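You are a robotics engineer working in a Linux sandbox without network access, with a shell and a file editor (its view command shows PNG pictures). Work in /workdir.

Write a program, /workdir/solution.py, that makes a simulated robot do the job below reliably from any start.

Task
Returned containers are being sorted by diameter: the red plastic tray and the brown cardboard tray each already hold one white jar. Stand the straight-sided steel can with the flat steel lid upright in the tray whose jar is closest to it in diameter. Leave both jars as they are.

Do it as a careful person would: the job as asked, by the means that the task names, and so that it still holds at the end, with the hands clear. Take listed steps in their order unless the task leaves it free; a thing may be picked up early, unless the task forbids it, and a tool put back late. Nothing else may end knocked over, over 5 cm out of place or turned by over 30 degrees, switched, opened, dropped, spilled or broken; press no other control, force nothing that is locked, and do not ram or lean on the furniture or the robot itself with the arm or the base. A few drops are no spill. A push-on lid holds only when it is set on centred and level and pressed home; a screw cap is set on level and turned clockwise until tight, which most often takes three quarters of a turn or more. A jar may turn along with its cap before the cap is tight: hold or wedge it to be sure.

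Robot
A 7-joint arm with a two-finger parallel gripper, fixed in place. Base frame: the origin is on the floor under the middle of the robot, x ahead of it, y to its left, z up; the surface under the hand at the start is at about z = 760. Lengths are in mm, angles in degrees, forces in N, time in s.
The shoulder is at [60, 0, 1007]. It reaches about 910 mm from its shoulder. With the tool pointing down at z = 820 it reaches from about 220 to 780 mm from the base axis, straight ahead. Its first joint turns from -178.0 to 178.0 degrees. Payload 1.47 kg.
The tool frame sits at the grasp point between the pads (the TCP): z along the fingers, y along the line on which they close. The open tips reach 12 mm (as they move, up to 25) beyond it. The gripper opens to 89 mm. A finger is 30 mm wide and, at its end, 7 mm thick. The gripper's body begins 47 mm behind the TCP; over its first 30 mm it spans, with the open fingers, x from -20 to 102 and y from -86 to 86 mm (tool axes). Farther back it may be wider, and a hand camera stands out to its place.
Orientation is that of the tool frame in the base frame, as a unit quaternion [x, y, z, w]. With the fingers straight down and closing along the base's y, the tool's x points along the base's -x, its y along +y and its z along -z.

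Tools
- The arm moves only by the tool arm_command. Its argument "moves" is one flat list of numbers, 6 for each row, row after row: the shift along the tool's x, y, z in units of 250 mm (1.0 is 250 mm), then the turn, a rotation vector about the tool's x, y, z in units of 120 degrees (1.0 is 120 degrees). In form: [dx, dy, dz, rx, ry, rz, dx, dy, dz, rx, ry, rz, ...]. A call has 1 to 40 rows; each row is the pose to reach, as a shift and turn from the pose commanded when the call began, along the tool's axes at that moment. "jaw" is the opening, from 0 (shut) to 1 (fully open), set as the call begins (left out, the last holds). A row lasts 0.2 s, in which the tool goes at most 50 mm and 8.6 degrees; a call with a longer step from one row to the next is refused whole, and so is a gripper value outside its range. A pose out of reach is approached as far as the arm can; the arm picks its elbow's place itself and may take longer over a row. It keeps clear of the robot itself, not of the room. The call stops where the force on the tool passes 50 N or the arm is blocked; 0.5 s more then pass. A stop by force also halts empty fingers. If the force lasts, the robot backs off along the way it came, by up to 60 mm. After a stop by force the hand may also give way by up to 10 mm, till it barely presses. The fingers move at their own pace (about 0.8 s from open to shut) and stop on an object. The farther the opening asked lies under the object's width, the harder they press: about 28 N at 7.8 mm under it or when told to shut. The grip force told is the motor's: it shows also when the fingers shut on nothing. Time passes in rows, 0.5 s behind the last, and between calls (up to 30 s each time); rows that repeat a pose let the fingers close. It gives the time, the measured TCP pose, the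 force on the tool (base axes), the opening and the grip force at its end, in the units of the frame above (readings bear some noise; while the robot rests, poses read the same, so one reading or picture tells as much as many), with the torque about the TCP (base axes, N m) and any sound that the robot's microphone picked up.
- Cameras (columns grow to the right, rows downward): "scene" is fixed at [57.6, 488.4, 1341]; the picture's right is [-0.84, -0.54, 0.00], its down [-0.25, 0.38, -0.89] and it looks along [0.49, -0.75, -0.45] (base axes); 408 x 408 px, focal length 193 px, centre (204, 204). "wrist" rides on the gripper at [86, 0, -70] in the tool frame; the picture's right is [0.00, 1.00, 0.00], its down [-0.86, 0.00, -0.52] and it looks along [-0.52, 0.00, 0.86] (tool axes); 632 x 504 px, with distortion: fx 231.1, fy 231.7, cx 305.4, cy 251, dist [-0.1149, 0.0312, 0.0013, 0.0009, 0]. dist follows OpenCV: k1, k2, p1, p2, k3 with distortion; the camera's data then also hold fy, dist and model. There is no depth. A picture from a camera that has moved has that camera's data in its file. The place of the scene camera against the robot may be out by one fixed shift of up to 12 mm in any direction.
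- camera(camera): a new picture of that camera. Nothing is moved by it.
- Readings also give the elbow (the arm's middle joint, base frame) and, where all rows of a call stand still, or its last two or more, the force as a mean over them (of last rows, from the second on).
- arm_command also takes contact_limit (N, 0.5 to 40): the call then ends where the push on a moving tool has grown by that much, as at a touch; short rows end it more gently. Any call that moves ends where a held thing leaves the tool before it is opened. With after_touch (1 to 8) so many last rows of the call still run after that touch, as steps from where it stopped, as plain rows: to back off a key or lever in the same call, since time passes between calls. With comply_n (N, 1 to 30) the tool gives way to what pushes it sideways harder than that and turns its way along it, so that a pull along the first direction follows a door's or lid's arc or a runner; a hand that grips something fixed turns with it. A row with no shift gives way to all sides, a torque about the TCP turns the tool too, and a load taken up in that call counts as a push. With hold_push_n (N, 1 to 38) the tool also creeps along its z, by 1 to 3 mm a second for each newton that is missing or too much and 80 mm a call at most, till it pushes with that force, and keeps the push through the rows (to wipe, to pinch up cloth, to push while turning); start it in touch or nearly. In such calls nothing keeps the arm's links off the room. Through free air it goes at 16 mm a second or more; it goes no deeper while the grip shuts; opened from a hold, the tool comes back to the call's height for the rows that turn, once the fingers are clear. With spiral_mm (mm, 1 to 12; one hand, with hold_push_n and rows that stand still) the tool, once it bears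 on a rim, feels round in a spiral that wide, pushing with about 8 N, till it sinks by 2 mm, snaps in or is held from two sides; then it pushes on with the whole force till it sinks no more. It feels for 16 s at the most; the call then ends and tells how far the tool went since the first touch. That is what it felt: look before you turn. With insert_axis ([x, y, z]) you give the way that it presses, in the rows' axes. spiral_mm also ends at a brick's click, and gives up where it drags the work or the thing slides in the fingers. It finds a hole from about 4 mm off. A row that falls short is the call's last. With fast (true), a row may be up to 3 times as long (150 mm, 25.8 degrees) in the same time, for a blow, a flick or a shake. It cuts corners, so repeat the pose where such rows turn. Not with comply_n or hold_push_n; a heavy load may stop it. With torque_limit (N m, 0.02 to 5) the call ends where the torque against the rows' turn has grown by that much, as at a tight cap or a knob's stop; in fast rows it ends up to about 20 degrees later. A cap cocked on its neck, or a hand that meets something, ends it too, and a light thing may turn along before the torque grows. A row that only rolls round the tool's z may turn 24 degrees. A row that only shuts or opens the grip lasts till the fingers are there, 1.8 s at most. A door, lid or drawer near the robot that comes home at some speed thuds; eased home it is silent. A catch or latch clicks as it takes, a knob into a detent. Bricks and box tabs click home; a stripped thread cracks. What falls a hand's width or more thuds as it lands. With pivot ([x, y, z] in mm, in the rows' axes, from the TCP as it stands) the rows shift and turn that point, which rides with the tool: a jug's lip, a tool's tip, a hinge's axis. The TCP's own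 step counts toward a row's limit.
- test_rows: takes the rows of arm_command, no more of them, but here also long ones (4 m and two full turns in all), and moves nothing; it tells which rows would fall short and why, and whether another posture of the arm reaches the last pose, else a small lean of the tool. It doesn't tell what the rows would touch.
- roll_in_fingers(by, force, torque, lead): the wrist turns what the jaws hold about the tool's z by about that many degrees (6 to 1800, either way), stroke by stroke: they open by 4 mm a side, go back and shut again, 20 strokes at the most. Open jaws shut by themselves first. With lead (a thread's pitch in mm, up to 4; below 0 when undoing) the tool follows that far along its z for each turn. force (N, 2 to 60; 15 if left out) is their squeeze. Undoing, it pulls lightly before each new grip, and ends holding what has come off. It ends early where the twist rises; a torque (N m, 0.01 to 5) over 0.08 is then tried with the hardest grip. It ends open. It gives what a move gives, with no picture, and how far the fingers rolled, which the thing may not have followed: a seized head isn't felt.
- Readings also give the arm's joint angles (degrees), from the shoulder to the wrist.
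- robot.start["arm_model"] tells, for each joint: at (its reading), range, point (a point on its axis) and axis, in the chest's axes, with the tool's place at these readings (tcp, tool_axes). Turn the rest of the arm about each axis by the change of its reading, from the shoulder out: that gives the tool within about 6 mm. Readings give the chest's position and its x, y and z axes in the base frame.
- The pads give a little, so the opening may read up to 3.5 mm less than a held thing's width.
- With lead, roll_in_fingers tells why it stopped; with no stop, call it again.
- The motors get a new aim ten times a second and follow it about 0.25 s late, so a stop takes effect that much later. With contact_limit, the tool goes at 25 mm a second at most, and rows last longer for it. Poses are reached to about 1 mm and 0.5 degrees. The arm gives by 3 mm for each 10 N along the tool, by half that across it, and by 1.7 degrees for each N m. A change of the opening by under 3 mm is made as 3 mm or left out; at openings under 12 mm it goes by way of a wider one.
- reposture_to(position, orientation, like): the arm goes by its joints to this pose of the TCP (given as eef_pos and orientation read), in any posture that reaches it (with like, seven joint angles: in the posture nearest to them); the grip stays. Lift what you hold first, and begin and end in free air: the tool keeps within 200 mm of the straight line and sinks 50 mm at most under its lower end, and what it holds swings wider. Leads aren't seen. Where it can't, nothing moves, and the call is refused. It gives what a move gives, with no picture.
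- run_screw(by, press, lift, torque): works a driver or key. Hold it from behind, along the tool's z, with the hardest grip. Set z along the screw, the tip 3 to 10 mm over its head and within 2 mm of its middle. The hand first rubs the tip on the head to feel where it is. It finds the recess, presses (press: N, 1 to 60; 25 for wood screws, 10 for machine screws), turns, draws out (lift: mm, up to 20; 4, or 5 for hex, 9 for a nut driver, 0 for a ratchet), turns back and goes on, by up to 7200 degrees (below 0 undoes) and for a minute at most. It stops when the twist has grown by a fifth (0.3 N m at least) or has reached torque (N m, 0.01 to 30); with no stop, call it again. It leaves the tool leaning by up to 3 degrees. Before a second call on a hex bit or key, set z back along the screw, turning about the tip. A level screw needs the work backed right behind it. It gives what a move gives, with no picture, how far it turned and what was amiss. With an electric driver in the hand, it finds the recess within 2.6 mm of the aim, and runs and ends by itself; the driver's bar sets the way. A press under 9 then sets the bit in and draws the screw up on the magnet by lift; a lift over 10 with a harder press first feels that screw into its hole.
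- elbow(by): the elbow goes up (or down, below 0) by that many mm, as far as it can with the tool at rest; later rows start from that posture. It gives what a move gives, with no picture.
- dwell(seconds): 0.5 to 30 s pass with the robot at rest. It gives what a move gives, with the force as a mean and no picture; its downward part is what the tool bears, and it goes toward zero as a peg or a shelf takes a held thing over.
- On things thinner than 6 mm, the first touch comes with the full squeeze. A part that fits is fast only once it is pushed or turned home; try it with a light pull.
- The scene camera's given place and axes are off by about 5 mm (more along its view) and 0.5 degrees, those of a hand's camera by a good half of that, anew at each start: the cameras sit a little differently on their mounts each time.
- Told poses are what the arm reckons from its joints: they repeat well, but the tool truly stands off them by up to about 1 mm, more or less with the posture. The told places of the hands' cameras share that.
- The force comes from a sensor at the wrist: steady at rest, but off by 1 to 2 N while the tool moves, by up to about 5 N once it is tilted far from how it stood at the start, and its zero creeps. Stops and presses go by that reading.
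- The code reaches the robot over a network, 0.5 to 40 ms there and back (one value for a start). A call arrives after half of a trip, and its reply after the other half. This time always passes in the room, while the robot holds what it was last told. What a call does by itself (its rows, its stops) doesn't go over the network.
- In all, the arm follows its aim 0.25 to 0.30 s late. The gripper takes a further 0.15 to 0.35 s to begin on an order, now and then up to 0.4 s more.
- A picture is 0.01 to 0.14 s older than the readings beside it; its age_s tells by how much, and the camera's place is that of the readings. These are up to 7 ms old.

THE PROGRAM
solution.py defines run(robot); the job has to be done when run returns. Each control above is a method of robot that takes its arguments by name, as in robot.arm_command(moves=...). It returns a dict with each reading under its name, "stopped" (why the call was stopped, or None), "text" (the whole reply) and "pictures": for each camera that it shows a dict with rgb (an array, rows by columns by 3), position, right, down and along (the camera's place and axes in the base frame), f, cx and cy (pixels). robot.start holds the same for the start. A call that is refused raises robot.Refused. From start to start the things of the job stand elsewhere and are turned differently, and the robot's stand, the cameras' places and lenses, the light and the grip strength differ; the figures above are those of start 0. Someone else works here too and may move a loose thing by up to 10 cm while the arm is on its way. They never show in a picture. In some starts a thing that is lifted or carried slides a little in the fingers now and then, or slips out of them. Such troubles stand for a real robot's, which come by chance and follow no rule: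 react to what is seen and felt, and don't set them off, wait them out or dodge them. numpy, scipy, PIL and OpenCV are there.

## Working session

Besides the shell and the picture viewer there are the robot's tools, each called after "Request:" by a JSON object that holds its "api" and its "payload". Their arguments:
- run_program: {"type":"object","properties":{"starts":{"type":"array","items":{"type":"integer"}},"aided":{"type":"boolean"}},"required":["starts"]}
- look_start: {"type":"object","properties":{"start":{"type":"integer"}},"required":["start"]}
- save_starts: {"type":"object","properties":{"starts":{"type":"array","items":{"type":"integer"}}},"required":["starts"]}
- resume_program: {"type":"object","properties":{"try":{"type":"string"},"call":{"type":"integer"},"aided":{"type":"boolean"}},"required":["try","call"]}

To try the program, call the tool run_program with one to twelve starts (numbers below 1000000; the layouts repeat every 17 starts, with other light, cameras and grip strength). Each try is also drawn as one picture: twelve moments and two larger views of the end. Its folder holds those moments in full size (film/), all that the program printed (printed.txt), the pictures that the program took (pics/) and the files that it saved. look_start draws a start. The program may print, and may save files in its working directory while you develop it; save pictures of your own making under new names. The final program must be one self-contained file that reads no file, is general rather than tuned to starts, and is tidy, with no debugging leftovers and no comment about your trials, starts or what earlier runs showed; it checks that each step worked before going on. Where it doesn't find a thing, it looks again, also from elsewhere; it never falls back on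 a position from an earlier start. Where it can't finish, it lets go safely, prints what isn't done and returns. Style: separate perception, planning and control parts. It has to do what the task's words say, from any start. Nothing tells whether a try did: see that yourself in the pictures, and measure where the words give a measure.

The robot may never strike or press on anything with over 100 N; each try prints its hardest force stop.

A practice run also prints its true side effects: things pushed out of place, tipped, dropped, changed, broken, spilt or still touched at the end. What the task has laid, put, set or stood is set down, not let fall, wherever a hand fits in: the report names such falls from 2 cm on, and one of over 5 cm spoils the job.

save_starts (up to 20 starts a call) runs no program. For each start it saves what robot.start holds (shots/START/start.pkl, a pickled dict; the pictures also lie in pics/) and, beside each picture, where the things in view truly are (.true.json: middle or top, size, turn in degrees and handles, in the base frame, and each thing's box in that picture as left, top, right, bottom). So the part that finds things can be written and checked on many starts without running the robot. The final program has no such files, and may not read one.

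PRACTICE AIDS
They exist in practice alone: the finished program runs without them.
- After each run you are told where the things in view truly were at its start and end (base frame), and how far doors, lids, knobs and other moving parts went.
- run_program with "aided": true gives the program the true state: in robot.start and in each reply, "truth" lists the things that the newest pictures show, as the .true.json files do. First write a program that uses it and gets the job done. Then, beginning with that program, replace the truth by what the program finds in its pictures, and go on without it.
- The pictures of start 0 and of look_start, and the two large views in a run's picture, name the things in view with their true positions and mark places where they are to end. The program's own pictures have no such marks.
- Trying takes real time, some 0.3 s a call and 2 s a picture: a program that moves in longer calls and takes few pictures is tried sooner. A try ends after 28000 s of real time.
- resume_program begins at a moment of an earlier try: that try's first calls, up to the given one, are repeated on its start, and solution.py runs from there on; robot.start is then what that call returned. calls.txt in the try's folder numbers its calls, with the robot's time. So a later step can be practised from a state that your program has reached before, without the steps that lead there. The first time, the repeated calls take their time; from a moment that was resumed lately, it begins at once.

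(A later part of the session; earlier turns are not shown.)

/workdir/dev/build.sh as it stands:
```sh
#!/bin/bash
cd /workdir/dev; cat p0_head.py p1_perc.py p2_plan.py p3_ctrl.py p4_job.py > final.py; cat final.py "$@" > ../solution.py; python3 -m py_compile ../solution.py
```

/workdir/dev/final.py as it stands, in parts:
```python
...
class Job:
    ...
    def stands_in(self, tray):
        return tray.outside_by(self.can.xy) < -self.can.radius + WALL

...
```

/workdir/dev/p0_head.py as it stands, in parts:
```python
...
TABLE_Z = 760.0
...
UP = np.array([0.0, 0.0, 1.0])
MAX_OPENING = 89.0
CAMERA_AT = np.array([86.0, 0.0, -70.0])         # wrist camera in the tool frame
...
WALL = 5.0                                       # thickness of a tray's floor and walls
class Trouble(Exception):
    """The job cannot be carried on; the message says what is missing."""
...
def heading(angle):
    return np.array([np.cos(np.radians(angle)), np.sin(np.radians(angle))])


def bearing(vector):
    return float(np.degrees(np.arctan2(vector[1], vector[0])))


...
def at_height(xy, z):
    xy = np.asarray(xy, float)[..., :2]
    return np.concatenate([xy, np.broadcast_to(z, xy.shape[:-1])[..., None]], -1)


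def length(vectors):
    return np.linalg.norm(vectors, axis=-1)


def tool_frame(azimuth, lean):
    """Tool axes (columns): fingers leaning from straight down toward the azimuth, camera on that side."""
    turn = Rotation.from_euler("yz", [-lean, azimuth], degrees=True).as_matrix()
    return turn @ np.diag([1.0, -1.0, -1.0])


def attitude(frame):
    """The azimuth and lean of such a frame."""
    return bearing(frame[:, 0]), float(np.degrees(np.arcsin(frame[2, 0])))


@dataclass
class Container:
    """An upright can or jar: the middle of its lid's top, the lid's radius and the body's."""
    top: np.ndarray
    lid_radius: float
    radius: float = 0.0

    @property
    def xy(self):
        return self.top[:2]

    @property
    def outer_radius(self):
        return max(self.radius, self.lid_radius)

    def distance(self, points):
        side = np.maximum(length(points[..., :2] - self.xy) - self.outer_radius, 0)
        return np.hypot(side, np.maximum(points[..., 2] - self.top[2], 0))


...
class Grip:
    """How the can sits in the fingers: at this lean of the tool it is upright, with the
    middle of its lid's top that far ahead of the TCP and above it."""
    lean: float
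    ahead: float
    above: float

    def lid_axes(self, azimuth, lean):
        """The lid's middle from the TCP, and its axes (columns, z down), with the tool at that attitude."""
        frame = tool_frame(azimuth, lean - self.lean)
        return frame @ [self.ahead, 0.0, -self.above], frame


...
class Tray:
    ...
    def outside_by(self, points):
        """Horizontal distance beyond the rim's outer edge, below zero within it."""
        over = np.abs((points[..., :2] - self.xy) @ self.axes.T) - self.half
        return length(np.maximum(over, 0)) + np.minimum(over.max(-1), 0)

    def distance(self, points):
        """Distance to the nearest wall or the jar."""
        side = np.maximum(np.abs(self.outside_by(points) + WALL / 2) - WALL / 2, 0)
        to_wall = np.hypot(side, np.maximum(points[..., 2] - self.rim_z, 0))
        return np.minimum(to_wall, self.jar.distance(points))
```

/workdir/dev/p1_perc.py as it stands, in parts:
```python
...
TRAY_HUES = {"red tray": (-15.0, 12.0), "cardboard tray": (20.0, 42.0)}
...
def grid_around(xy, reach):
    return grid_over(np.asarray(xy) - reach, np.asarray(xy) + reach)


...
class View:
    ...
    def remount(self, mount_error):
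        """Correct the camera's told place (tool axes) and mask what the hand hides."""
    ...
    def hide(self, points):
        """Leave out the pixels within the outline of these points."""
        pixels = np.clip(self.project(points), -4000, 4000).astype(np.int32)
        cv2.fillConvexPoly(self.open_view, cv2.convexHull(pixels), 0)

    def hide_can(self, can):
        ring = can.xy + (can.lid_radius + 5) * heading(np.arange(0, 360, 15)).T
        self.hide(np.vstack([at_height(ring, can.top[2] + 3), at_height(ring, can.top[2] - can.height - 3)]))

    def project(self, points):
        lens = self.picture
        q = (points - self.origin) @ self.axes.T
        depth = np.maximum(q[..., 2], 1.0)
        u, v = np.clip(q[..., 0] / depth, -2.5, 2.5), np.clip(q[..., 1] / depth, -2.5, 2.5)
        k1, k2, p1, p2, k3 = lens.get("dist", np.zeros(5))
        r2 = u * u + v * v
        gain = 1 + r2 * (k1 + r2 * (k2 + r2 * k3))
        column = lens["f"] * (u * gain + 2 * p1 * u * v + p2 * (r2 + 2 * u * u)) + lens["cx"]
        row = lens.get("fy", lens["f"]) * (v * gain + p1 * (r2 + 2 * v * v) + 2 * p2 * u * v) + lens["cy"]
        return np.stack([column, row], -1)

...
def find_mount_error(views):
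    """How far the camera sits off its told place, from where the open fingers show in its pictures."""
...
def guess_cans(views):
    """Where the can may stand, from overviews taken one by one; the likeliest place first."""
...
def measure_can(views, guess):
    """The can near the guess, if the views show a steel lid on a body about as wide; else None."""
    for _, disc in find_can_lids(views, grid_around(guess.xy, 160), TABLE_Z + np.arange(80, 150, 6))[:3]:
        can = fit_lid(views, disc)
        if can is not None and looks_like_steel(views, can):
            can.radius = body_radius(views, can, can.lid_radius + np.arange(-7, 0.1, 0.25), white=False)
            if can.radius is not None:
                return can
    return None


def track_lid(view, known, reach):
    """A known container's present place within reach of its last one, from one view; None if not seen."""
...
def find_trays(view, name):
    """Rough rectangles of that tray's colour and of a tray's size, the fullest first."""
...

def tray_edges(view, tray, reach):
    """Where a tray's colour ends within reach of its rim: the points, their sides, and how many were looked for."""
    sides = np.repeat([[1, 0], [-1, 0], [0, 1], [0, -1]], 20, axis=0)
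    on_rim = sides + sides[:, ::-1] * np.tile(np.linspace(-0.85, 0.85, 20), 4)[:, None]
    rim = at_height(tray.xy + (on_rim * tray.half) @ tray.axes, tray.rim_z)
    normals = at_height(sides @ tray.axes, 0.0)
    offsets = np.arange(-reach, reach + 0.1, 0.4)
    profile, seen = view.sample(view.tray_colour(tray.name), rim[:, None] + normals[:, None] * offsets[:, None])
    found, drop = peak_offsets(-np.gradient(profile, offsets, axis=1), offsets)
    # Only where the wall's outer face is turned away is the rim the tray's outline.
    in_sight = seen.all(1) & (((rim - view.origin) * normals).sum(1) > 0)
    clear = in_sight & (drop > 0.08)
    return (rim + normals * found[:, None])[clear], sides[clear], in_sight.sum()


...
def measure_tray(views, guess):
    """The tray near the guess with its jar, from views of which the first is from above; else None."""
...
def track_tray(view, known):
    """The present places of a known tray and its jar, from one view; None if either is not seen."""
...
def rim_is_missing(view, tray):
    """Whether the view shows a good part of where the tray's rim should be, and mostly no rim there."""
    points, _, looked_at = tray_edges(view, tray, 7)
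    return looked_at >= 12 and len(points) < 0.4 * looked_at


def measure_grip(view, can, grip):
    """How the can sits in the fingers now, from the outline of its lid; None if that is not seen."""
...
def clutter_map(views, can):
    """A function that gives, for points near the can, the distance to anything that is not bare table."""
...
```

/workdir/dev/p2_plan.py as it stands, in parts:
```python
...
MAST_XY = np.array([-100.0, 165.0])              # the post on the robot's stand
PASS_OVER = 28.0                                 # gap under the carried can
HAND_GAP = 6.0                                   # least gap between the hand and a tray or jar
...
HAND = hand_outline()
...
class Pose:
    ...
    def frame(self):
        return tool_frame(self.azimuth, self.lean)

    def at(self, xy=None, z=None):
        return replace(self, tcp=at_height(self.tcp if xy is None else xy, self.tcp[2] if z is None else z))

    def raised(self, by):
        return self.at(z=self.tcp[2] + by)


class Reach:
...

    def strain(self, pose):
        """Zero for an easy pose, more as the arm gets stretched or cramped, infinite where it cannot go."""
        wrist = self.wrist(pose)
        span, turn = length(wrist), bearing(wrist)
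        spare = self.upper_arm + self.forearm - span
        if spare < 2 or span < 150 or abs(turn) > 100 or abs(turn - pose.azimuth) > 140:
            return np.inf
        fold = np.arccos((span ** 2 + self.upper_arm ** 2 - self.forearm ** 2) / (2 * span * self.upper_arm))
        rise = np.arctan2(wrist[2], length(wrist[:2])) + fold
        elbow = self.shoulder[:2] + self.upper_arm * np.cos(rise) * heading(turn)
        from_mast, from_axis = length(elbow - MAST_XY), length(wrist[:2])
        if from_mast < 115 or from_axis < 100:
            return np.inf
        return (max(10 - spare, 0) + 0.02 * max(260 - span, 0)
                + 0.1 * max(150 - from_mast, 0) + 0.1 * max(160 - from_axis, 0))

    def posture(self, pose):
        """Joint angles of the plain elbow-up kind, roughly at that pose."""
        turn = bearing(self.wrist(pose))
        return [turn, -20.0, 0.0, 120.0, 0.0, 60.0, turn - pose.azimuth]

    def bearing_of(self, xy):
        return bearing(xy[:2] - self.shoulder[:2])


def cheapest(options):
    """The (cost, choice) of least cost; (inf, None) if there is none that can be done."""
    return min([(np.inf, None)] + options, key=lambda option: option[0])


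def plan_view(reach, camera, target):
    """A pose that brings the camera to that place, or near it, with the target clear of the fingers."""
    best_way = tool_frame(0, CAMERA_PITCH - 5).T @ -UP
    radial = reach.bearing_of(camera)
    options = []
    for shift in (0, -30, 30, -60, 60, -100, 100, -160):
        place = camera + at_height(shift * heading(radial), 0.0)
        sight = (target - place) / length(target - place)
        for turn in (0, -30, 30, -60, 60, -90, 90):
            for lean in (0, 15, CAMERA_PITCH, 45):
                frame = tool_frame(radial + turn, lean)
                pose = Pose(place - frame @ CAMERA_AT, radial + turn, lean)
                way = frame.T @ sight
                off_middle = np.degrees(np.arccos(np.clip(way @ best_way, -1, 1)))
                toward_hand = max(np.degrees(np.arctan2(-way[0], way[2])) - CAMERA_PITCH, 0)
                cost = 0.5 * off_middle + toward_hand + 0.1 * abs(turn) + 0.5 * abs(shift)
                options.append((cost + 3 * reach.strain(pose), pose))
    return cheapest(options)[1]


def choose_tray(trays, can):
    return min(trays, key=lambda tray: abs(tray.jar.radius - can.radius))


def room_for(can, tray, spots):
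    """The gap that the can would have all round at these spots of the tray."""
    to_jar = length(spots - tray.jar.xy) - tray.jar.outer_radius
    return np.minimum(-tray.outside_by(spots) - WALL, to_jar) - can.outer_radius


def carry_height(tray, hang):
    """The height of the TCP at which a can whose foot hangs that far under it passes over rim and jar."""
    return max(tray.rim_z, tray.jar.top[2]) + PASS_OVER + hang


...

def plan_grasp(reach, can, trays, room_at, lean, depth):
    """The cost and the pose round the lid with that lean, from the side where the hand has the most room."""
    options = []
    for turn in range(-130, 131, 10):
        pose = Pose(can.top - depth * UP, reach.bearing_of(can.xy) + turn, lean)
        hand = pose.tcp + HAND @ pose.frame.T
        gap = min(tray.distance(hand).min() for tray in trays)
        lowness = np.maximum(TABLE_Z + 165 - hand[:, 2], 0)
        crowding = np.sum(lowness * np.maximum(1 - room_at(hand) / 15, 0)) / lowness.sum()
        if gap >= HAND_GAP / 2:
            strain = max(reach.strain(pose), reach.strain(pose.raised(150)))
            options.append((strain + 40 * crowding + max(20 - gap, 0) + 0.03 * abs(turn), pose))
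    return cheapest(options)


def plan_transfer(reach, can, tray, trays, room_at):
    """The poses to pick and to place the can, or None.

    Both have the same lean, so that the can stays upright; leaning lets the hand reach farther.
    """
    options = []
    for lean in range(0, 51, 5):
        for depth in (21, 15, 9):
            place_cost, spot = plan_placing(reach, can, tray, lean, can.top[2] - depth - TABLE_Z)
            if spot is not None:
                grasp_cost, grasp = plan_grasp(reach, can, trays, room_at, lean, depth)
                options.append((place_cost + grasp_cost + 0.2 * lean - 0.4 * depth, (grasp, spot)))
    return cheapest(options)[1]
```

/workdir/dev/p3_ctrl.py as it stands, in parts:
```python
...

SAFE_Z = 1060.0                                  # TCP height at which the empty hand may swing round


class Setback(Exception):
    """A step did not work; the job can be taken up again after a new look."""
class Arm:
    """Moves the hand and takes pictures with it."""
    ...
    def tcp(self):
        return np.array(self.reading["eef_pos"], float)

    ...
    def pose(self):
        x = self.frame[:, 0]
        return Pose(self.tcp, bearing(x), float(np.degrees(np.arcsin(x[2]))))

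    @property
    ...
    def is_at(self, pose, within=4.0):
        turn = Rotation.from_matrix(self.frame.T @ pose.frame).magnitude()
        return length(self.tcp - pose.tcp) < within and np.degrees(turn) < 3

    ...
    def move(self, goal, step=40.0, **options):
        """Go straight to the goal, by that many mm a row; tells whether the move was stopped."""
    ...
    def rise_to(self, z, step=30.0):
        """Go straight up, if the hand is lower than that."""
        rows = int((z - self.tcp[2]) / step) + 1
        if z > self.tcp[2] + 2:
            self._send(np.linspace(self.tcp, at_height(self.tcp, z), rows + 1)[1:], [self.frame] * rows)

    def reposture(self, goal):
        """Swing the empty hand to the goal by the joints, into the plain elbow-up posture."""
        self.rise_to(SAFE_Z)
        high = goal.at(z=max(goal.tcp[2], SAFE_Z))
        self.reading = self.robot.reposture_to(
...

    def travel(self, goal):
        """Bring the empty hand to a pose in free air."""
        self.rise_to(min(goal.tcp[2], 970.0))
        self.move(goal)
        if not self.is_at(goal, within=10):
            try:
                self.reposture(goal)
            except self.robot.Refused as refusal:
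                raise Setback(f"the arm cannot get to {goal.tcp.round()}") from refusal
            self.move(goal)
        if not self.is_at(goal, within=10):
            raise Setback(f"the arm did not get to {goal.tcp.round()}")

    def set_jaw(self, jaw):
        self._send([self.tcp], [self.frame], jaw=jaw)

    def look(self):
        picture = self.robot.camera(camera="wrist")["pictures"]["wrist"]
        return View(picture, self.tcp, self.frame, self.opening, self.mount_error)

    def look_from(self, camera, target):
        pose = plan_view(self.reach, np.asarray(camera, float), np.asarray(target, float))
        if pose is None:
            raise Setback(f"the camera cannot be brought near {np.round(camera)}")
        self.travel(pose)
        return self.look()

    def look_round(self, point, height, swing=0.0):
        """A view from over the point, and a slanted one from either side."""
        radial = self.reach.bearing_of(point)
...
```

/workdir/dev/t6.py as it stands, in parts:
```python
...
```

```bash
cd /workdir/dev && python3 - <<'E'
s=open('p0_head.py').read()
s=s.replace('''    radius: float = 0.0

''','''    radius: float = 0.0
    height: float = 0.0

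''',1)
a=s.index('    def lid_axes('); b=s.index('@dataclass\nclass Tray')
s=s[:a].rstrip()+'\n\n\n'+s[b:]
open('p0_head.py','w').write(s)

s=open('p1_perc.py').read()
s=s.replace('''            if can.radius is not None:
                return can
''','''            if can.radius is not None:
                return replace(can, height=can.top[2] - TABLE_Z)
''')
open('p1_perc.py','w').write(s)

s=open('p2_plan.py').read()
a=s.index('    def strain(self'); b=s.index('    def posture(')
s=s[:a]+'''    def elbow(self, pose):
        """The elbow's place when it is as high as it can be."""
        wrist = self.wrist(pose)
        span = length(wrist)
        fold = np.arccos(min((span ** 2 + self.upper_arm ** 2 - self.forearm ** 2) / (2 * span * self.upper_arm), 1))
        rise = np.arctan2(wrist[2], length(wrist[:2])) + fold
        return self.shoulder + self.upper_arm * np.append(np.cos(rise) * heading(bearing(wrist)), np.sin(rise))

    def strain(self, pose):
        """Zero for an easy pose, more as the arm gets stretched or cramped, infinite where it cannot go."""
        wrist = self.wrist(pose)
        span, turn = length(wrist), bearing(wrist)
        spare = self.upper_arm + self.forearm - span
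        if spare < 2 or span < 150 or abs(turn) > 100 or abs(turn - pose.azimuth) > 140:
            return np.inf
        from_mast, from_axis = length(self.elbow(pose)[:2] - MAST_XY), length(wrist[:2])
        if from_mast < 115 or from_axis < 100:
            return np.inf
        return (max(10 - spare, 0) + 0.02 * max(260 - span, 0)
                + 0.1 * max(150 - from_mast, 0) + 0.1 * max(160 - from_axis, 0))

'''+s[b:]
s=s.replace("0.1 * abs(turn) + 0.5 * abs(shift)","0.15 * abs(turn) + 0.5 * abs(shift)")
a=s.index('def carry_height('); b=s.index('def plan_grasp(')
s=s[:a]+'''def carry_height(can, tray, grip):
    """The height of the TCP at which the held can passes over rim and jar."""
    return max(tray.rim_z, tray.jar.top[2]) + PASS_OVER + can.height - grip.above


def standing_pose(can, grip, foot, azimuth):
    """The pose at which the held can stands upright with its foot at that point."""
    return Pose(foot + at_height(-grip.ahead * heading(azimuth), can.height - grip.above), azimuth, grip.lean)


def plan_placing(reach, can, tray, grip):
    """The cost and the pose at which the held can stands in the tray, clear of everything."""
    spots = grid_around(tray.xy, tray.half.max()).reshape(-1, 2)
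    room = room_for(can, tray, spots)
    band = np.rint(length(spots - reach.shoulder[:2]) / 4)
    roomiest = [np.flatnonzero(band == b)[room[band == b].argmax()] for b in np.unique(band[room > 3])]
    best = (np.inf, None)
    for index in sorted(roomiest, key=lambda i: -room[i]):
        tightness = max(34 - room[index], 0)
        if tightness >= best[0]:
            break
        foot = at_height(spots[index], TABLE_Z + WALL)
        for turn in (0, -10, 10, -20, 20, -30, 30, -45, 45):
            pose = standing_pose(can, grip, foot, reach.bearing_of(foot) + turn)
            strain = max(reach.strain(pose), reach.strain(pose.at(z=carry_height(can, tray, grip))))
            gap = tray.distance(pose.tcp + HAND @ pose.frame.T).min() if strain < np.inf else 0
            if gap >= HAND_GAP:
                best = cheapest([best, (tightness + strain + max(16 - gap, 0) + 0.03 * abs(turn), pose)])
    return best


def plan_overlook(reach, tray, over_spot):
    """A pose short of the spot and above it, from which the camera sees tray and jar past the held can."""
    camera = over_spot.frame @ CAMERA_AT
    slant = 0.85 * over_spot.lean + 2            # halfway between the can and the picture's edge
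    options = [(1000.0, over_spot)]
    for higher in (10, 40, 70):
        z = over_spot.tcp[2] + higher
        back = (z + camera[2] - tray.rim_z) * np.tan(np.radians(slant)) * heading(over_spot.azimuth)
        pose = over_spot.at((tray.xy + tray.jar.xy) / 2 - back - camera[:2], z)
        options.append((reach.strain(pose) - 0.03 * higher, pose))
    return cheapest(options)[1]


'''+s[b:]
a=s.index('def plan_transfer(')
s=s[:a]+'''def plan_pick(reach, can, tray, trays, room_at):
    """The pose to take the can at, or None.

    The can stays upright only if the hand keeps its lean, so the lean has to suit the tray as well:
    leaning lets the hand reach farther.
    """
    options = []
    for lean in range(0, 51, 5):
        for depth in (21, 15, 9):
            place_cost, spot = plan_placing(reach, can, tray, Grip(lean, 0.0, depth))
            if spot is not None:
                grasp_cost, grasp = plan_grasp(reach, can, trays, room_at, lean, depth)
                options.append((place_cost + grasp_cost + 0.2 * lean - 0.4 * depth, grasp))
    return cheapest(options)[1]


'''
open('p2_plan.py','w').write(s)

s=open('p3_ctrl.py').read()
s=s.replace('''        x = self.frame[:, 0]
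        return Pose(self.tcp, bearing(x), float(np.degrees(np.arcsin(x[2]))))
''','''        return Pose(self.tcp, *attitude(self.frame))
''')
s=s.replace('''            raise Setback(f"the arm did not get to {goal.tcp.round()}")
''','''            raise Setback(f"the arm did not get to {goal.tcp.round()}")
        self.keep_elbow_up()

    def keep_elbow_up(self):
        sag = self.reach.elbow(self.pose)[2] - self.reading["elbow"][2]
        if sag > 70:
            self.reading = self.robot.elbow(by=float(sag))

    def lower_until_touch(self, goal):
        """Go gently toward the goal; tells whether something has stopped the hand, twice at one height."""
        for _ in range(5):
            before = self.tcp[2]
            if not self.move(goal, step=5, contact_limit=4):
                return False
            if before - self.tcp[2] < 3:
                return True
        return False
''')
open('p3_ctrl.py','w').write(s)
E
cat > p4_job.py <<'E'
# ----------------------------------------------------------------------- job

SURVEY_Z = 1220.0
FIRST_SURVEY = ((420.0, 120.0), (420.0, -110.0), (690.0, 20.0))
WIDER_SURVEY = ((600.0, -260.0), (780.0, 0.0), (600.0, 260.0), (340.0, 260.0), (340.0, 0.0))
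ATTEMPTS = 7


class Job:
    def __init__(self, robot):
        self.arm = Arm(robot)
        self.trays = {}
        self.can = None
        self.room_at = None
        self.grip = None
        self.taken_from = None

    def do(self):
        views = self.first_look()
        problem = None
        for _ in range(ATTEMPTS):
            try:
                for name in TRAY_HUES:
                    self.trays[name] = self.find_tray(name, views)
                self.find_can(views)
                name = choose_tray(self.trays.values(), self.can).name
                if not stands_in(self.can, self.trays[name]):
                    self.pick(self.trays[name])
                    self.deliver(name)
                    self.check_result(name)
                self.arm.rise_to(CLEAR_Z)
                jars = ", ".join(f"{2 * t.jar.radius:.0f} mm in the {t.name}" for t in self.trays.values())
                print(f"Done: the can ({2 * self.can.radius:.0f} mm) stands in the {name}; jars: {jars}.")
                return
            except Setback as setback:
                problem = setback
                print(f"Looking again: {setback}.")
                self.let_go_safely()
                views = None
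        raise Trouble(problem)

    # finding things

    def survey(self, places):
        return [self.arm.look_from([x, y, SURVEY_Z], [x, y, TABLE_Z]) for x, y in places]

    def surveys(self, views):
        """Overviews of the table, as they are needed: those at hand, new ones, then from elsewhere."""
        if views is not None:
            yield views
        yield self.survey(FIRST_SURVEY)
        yield self.survey(WIDER_SURVEY)

    def first_look(self):
        """Survey the table, and learn from these pictures how the camera sits on the hand."""
        arm = self.arm
        arm.open_jaw()
        x, y = FIRST_SURVEY[0]
        arm.reposture(plan_view(arm.reach, np.array([x, y, SURVEY_Z]), np.array([x, y, TABLE_Z])))
        views = []
        for places in (FIRST_SURVEY, WIDER_SURVEY):
            views += self.survey(places)
            error = find_mount_error(views)
            if error is not None:
                arm.mount_error = error
                break
        for view in views:
            view.remount(arm.mount_error)
        return views

    def find_tray(self, name, views):
        known = self.trays.get(name)
        if known is not None:
            middle = at_height(known.xy, known.rim_z)
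            tray = track_tray(self.arm.look_from(middle + 320 * UP, middle), known)
            if tray is not None:
                return tray
        for overview in self.surveys(views):
            for swing, guess in zip((0, 35), guess_trays(overview, name)):
                tray = measure_tray(self.arm.look_round(at_height(guess.xy, guess.rim_z), 290, swing), guess)
                if tray is not None:
                    return tray
        raise Setback(f"the {name} with its jar is not found")

    def find_can(self, views):
        if self.can is not None and self.inspect_can(self.can):
            return
        for overview in self.surveys(views):
            if any(self.inspect_can(guess) for guess in guess_cans(overview)[:2]):
                return
        raise Setback("the can is not found standing")

    def inspect_can(self, guess):
        """Measure the can from close by; gives the views, or None if it does not stand near the guess."""
        views = self.arm.look_round(guess.top, 230)
        can = measure_can(views, guess)
        if can is None:
            return None
        self.can, self.room_at = can, clutter_map(views, can)
        return views

    # moving the can

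    def pick(self, tray):
        arm = self.arm
        grasp = plan_pick(arm.reach, self.can, tray, list(self.trays.values()), self.room_at)
        if grasp is None:
            raise Trouble(f"there is no clear way to take the can to a free spot in the {tray.name}")
        arm.travel(grasp.at(z=self.can.top[2] + 120))
        grasp = grasp.at(self.confirm_can())
        if arm.move(grasp.at(z=self.can.top[2] + 45), step=25):
            raise Setback("the hand met something over the can")
        grasp = grasp.at(self.confirm_can())
        if not arm.is_at(grasp.at(z=arm.tcp[2]), within=1.5):
            arm.move(grasp.at(z=arm.tcp[2]))
        if arm.move(grasp, step=8, contact_limit=6) or not arm.is_at(grasp):
            raise Setback("the fingers did not get round the lid")
        arm.set_jaw(0.0)
        if not self.holding():
            raise Setback("the fingers did not close on the lid")
        self.grip = Grip(grasp.lean, 0.0, self.can.top[2] - arm.tcp[2])
        self.taken_from = arm.pose

    def confirm_can(self):
        """The place of the can under the hand, from a new picture."""
        can = track_lid(self.arm.look(), self.can, 12)
        if can is None:
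            raise Setback("the can is no longer under the hand")
        self.can = can
        return can.xy

    def holding(self):
        return abs(self.arm.opening - 2 * self.can.lid_radius) < 10 and self.arm.reading["gripper_force"] > 8

    def check_hold(self):
        if not self.holding():
            self.can, self.grip = replace(self.can, top=at_height(self.arm.tcp, self.can.top[2])), None
            raise Setback("the can slipped from the fingers")

    def carry_to(self, goal, step=30.0):
        stopped = self.arm.move(goal, step)
        self.check_hold()
        if stopped or not self.arm.is_at(goal, within=6):
            raise Setback("the way with the can was blocked")

    def look_past_can(self):
        """A view with the held can left out; it also tells whether the can has slid in the fingers."""
        view = self.arm.look()
        grip = measure_grip(view, self.can, self.grip)
        if grip is not None and grip.differs_from(self.grip):
            print("The can has slid in the fingers; allowing for it.")
            self.grip = grip
        view.hide_held(self.can, self.grip)
        return view

    def over(self, pose, tray):
        """That pose, with the can upright and high enough to pass over the tray."""
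        return replace(pose, lean=self.grip.lean).at(z=carry_height(self.can, tray, self.grip))

    def spot_in(self, tray):
        spot = plan_placing(self.arm.reach, self.can, tray, self.grip)[1]
        if spot is None:
            raise Setback(f"with this grip there is no free spot in the {tray.name}")
        return spot

    def deliver(self, name):
        """Carry the can to the tray, looking for both again on the way, and stand it on the tray's floor."""
        arm, tray = self.arm, self.trays[name]
        for _ in range(3):
            self.carry_to(self.over(arm.pose, tray), step=25)
            self.carry_to(plan_overlook(arm.reach, tray, self.over(self.spot_in(tray), tray)))
            tray = track_tray(self.look_past_can(), tray)
            if tray is None:
                raise Setback(f"the {name} with its jar is not where it was")
            self.trays[name] = tray
            if self.set_down_in(tray):
                return
        raise Setback(f"the can did not come down on the floor of the {name}")

    def set_down_in(self, tray):
        """Tells whether the can was stood in the tray; if not, it is still held."""
        arm = self.arm
        self.carry_to(self.over(self.spot_in(tray), tray))
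        if rim_is_missing(self.look_past_can(), tray):
            return False
        spot = self.spot_in(tray)
        if not arm.is_at(self.over(spot, tray)):
            self.carry_to(self.over(spot, tray))
        touched = arm.lower_until_touch(spot.raised(-12))
        self.check_hold()
        if not touched or arm.tcp[2] > spot.tcp[2] + 25:
            return False
        self.release()
        return True

    def release(self):
        arm = self.arm
        self.can = replace(self.can, top=arm.tcp + at_height(self.grip.ahead * heading(arm.pose.azimuth), self.grip.above))
        self.grip = None
        arm.open_jaw()
        arm.rise_to(self.can.top[2] + 100, step=20)

    def check_result(self, name):
        views = self.inspect_can(self.can)
        tray = track_tray(views[0], self.trays[name]) if views else None
        if tray is None or not stands_in(self.can, tray):
            raise Setback(f"the can is not seen standing in the {name}, next to the jar")

    def let_go_safely(self):
        """Put the can back where it was taken from, if it is in the hand, and lift the open hand clear."""
        arm = self.arm
        if self.grip is not None and self.holding():
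            z = max(carry_height(self.can, tray, self.grip) for tray in self.trays.values())
            back = standing_pose(self.can, self.grip, at_height(self.taken_from.tcp, TABLE_Z), self.taken_from.azimuth)
            arm.rise_to(z)
            arm.move(back.at(z=z), step=30)
            arm.lower_until_touch(back.raised(-12))
            self.release()
        self.grip = None
        arm.open_jaw()
        arm.rise_to(CLEAR_Z)


def run(robot):
    job = Job(robot)
    try:
        job.do()
    except (Trouble, Setback, robot.Refused) as problem:
        job.let_go_safely()
        print(f"Not done: the can is not known to stand in its tray ({problem}).")
E
python3 - <<'E'
s=open('p3_ctrl.py').read()
s=s.replace('''may swing round
''','''may swing round
CLEAR_Z = 1000.0                                 # TCP height at which it is clear of everything
''',1)
s=s.replace('''    def look(self):''','''    def open_jaw(self):
        if self.opening < MAX_OPENING - 3:
            self.set_jaw(1.0)

    def look(self):''')
open('p3_ctrl.py','w').write(s)
s=open('p2_plan.py').read()
s=s.replace('''def room_for(''','''def stands_in(can, tray):
    return tray.outside_by(can.xy) < WALL - can.radius


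def room_for(''')
open('p2_plan.py','w').write(s)
s=open('p0_head.py').read()
s=s.replace('''    above: float
''','''    above: float

    def differs_from(self, other):
        return abs(self.lean - other.lean) > 6 or np.hypot(self.ahead - other.ahead, self.above - other.above) > 7
''')
open('p0_head.py','w').write(s)
s=open('p1_perc.py').read()
a=s.index('    def hide_can('); b=s.index('    def project(')
s=s[:a]+'''    def hide_held(self, can, grip):
        azimuth, lean = attitude(self.frame)
        ring = [grip.ahead, 0] + (can.lid_radius + 4) * heading(np.arange(0, 360, 15)).T
        ends = np.vstack([at_height(ring, -grip.above - 3), at_height(ring, can.height - grip.above + 3)])
        self.hide(self.tcp + ends @ tool_frame(azimuth, lean - grip.lean).T)

'''+s[b:]
s=s.replace('''def tray_edges(''','''def guess_trays(views, name):
    """Where that tray may stand, from overviews; the one seen most steeply first."""
    found = [(view.slant(at_height(tray.xy, tray.rim_z)), tray) for view in views for tray in find_trays(view, name)]
    return [tray for _, tray in sorted(found, key=lambda pair: pair[0])]


def tray_edges(''')
open('p1_perc.py','w').write(s)
E
./build.sh devlog.py; python3 t6.py '00[67]'; cat t2.py | head -40
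```

```text
start100 14 lean -0 [ 1.  -1.5  1.1] 0.63 0.1s
start100 15 lean 0 [ 0.  -1.5  1.1] 0.68 0.1s
start114 57 lean 40 [0.  0.8 0.3] 0.62 0.1s
start114 58 lean 40 [0.  0.8 0.3] 0.64 0.1s
start105 29 lean 40 [0.  1.5 1.1] 0.62 0.1s
start105 30 lean 40 [-1.   2.2  1.1] 0.56 0.1s
start111 39 lean 5 [0.  0.  1.8] 0.65 0.1s
start111 40 lean 5 [ 2.  -1.5  1. ] 0.56 0.1s
start112 27 lean 5 [1.  0.  1.1] 0.65 0.1s
start112 28 lean 5 [1.  1.5 1.8] 0.67 0.1s
from ev import *
TR={int(r.split('start')[1])%17:load(r)[1] for r in RUNS}; pickle.dump(TR,open('truth.pkl','wb'))
R=Reach(pickle.load(open('../shots/0/start.pkl','rb'))); print(vars(R))
for i in range(17):
    T=TR[i]; c=lambda n:np.array(T[n]['centre'][:2])
    tray=Tray('c',c('card tray'),T['card tray']['yaw'],np.array([79,129.]),860,Container(np.r_[c('reagent jar'),881],32,36))
    can=Container(np.r_[c('spare wash pot'),873],39.5,36); t0=time.time()
    g,pose=plan_transfer(R,can,tray,[tray],lambda p:np.full(len(p),99)); d=873-g.tcp[2]
    print(i,pose.tcp,round(pose.azimuth),pose.lean,d,'room',room_for(can,tray,pose.tcp[:2]).round(),'gap',tray.distance(pose.tcp+HAND@pose.frame.T).min().round(),'strain',round(R.strain(pose.at(z=carry_height(tray,113-d)))),'grasp',round(g.azimuth),round(R.strain(g)),round(time.time()-t0,1))
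```

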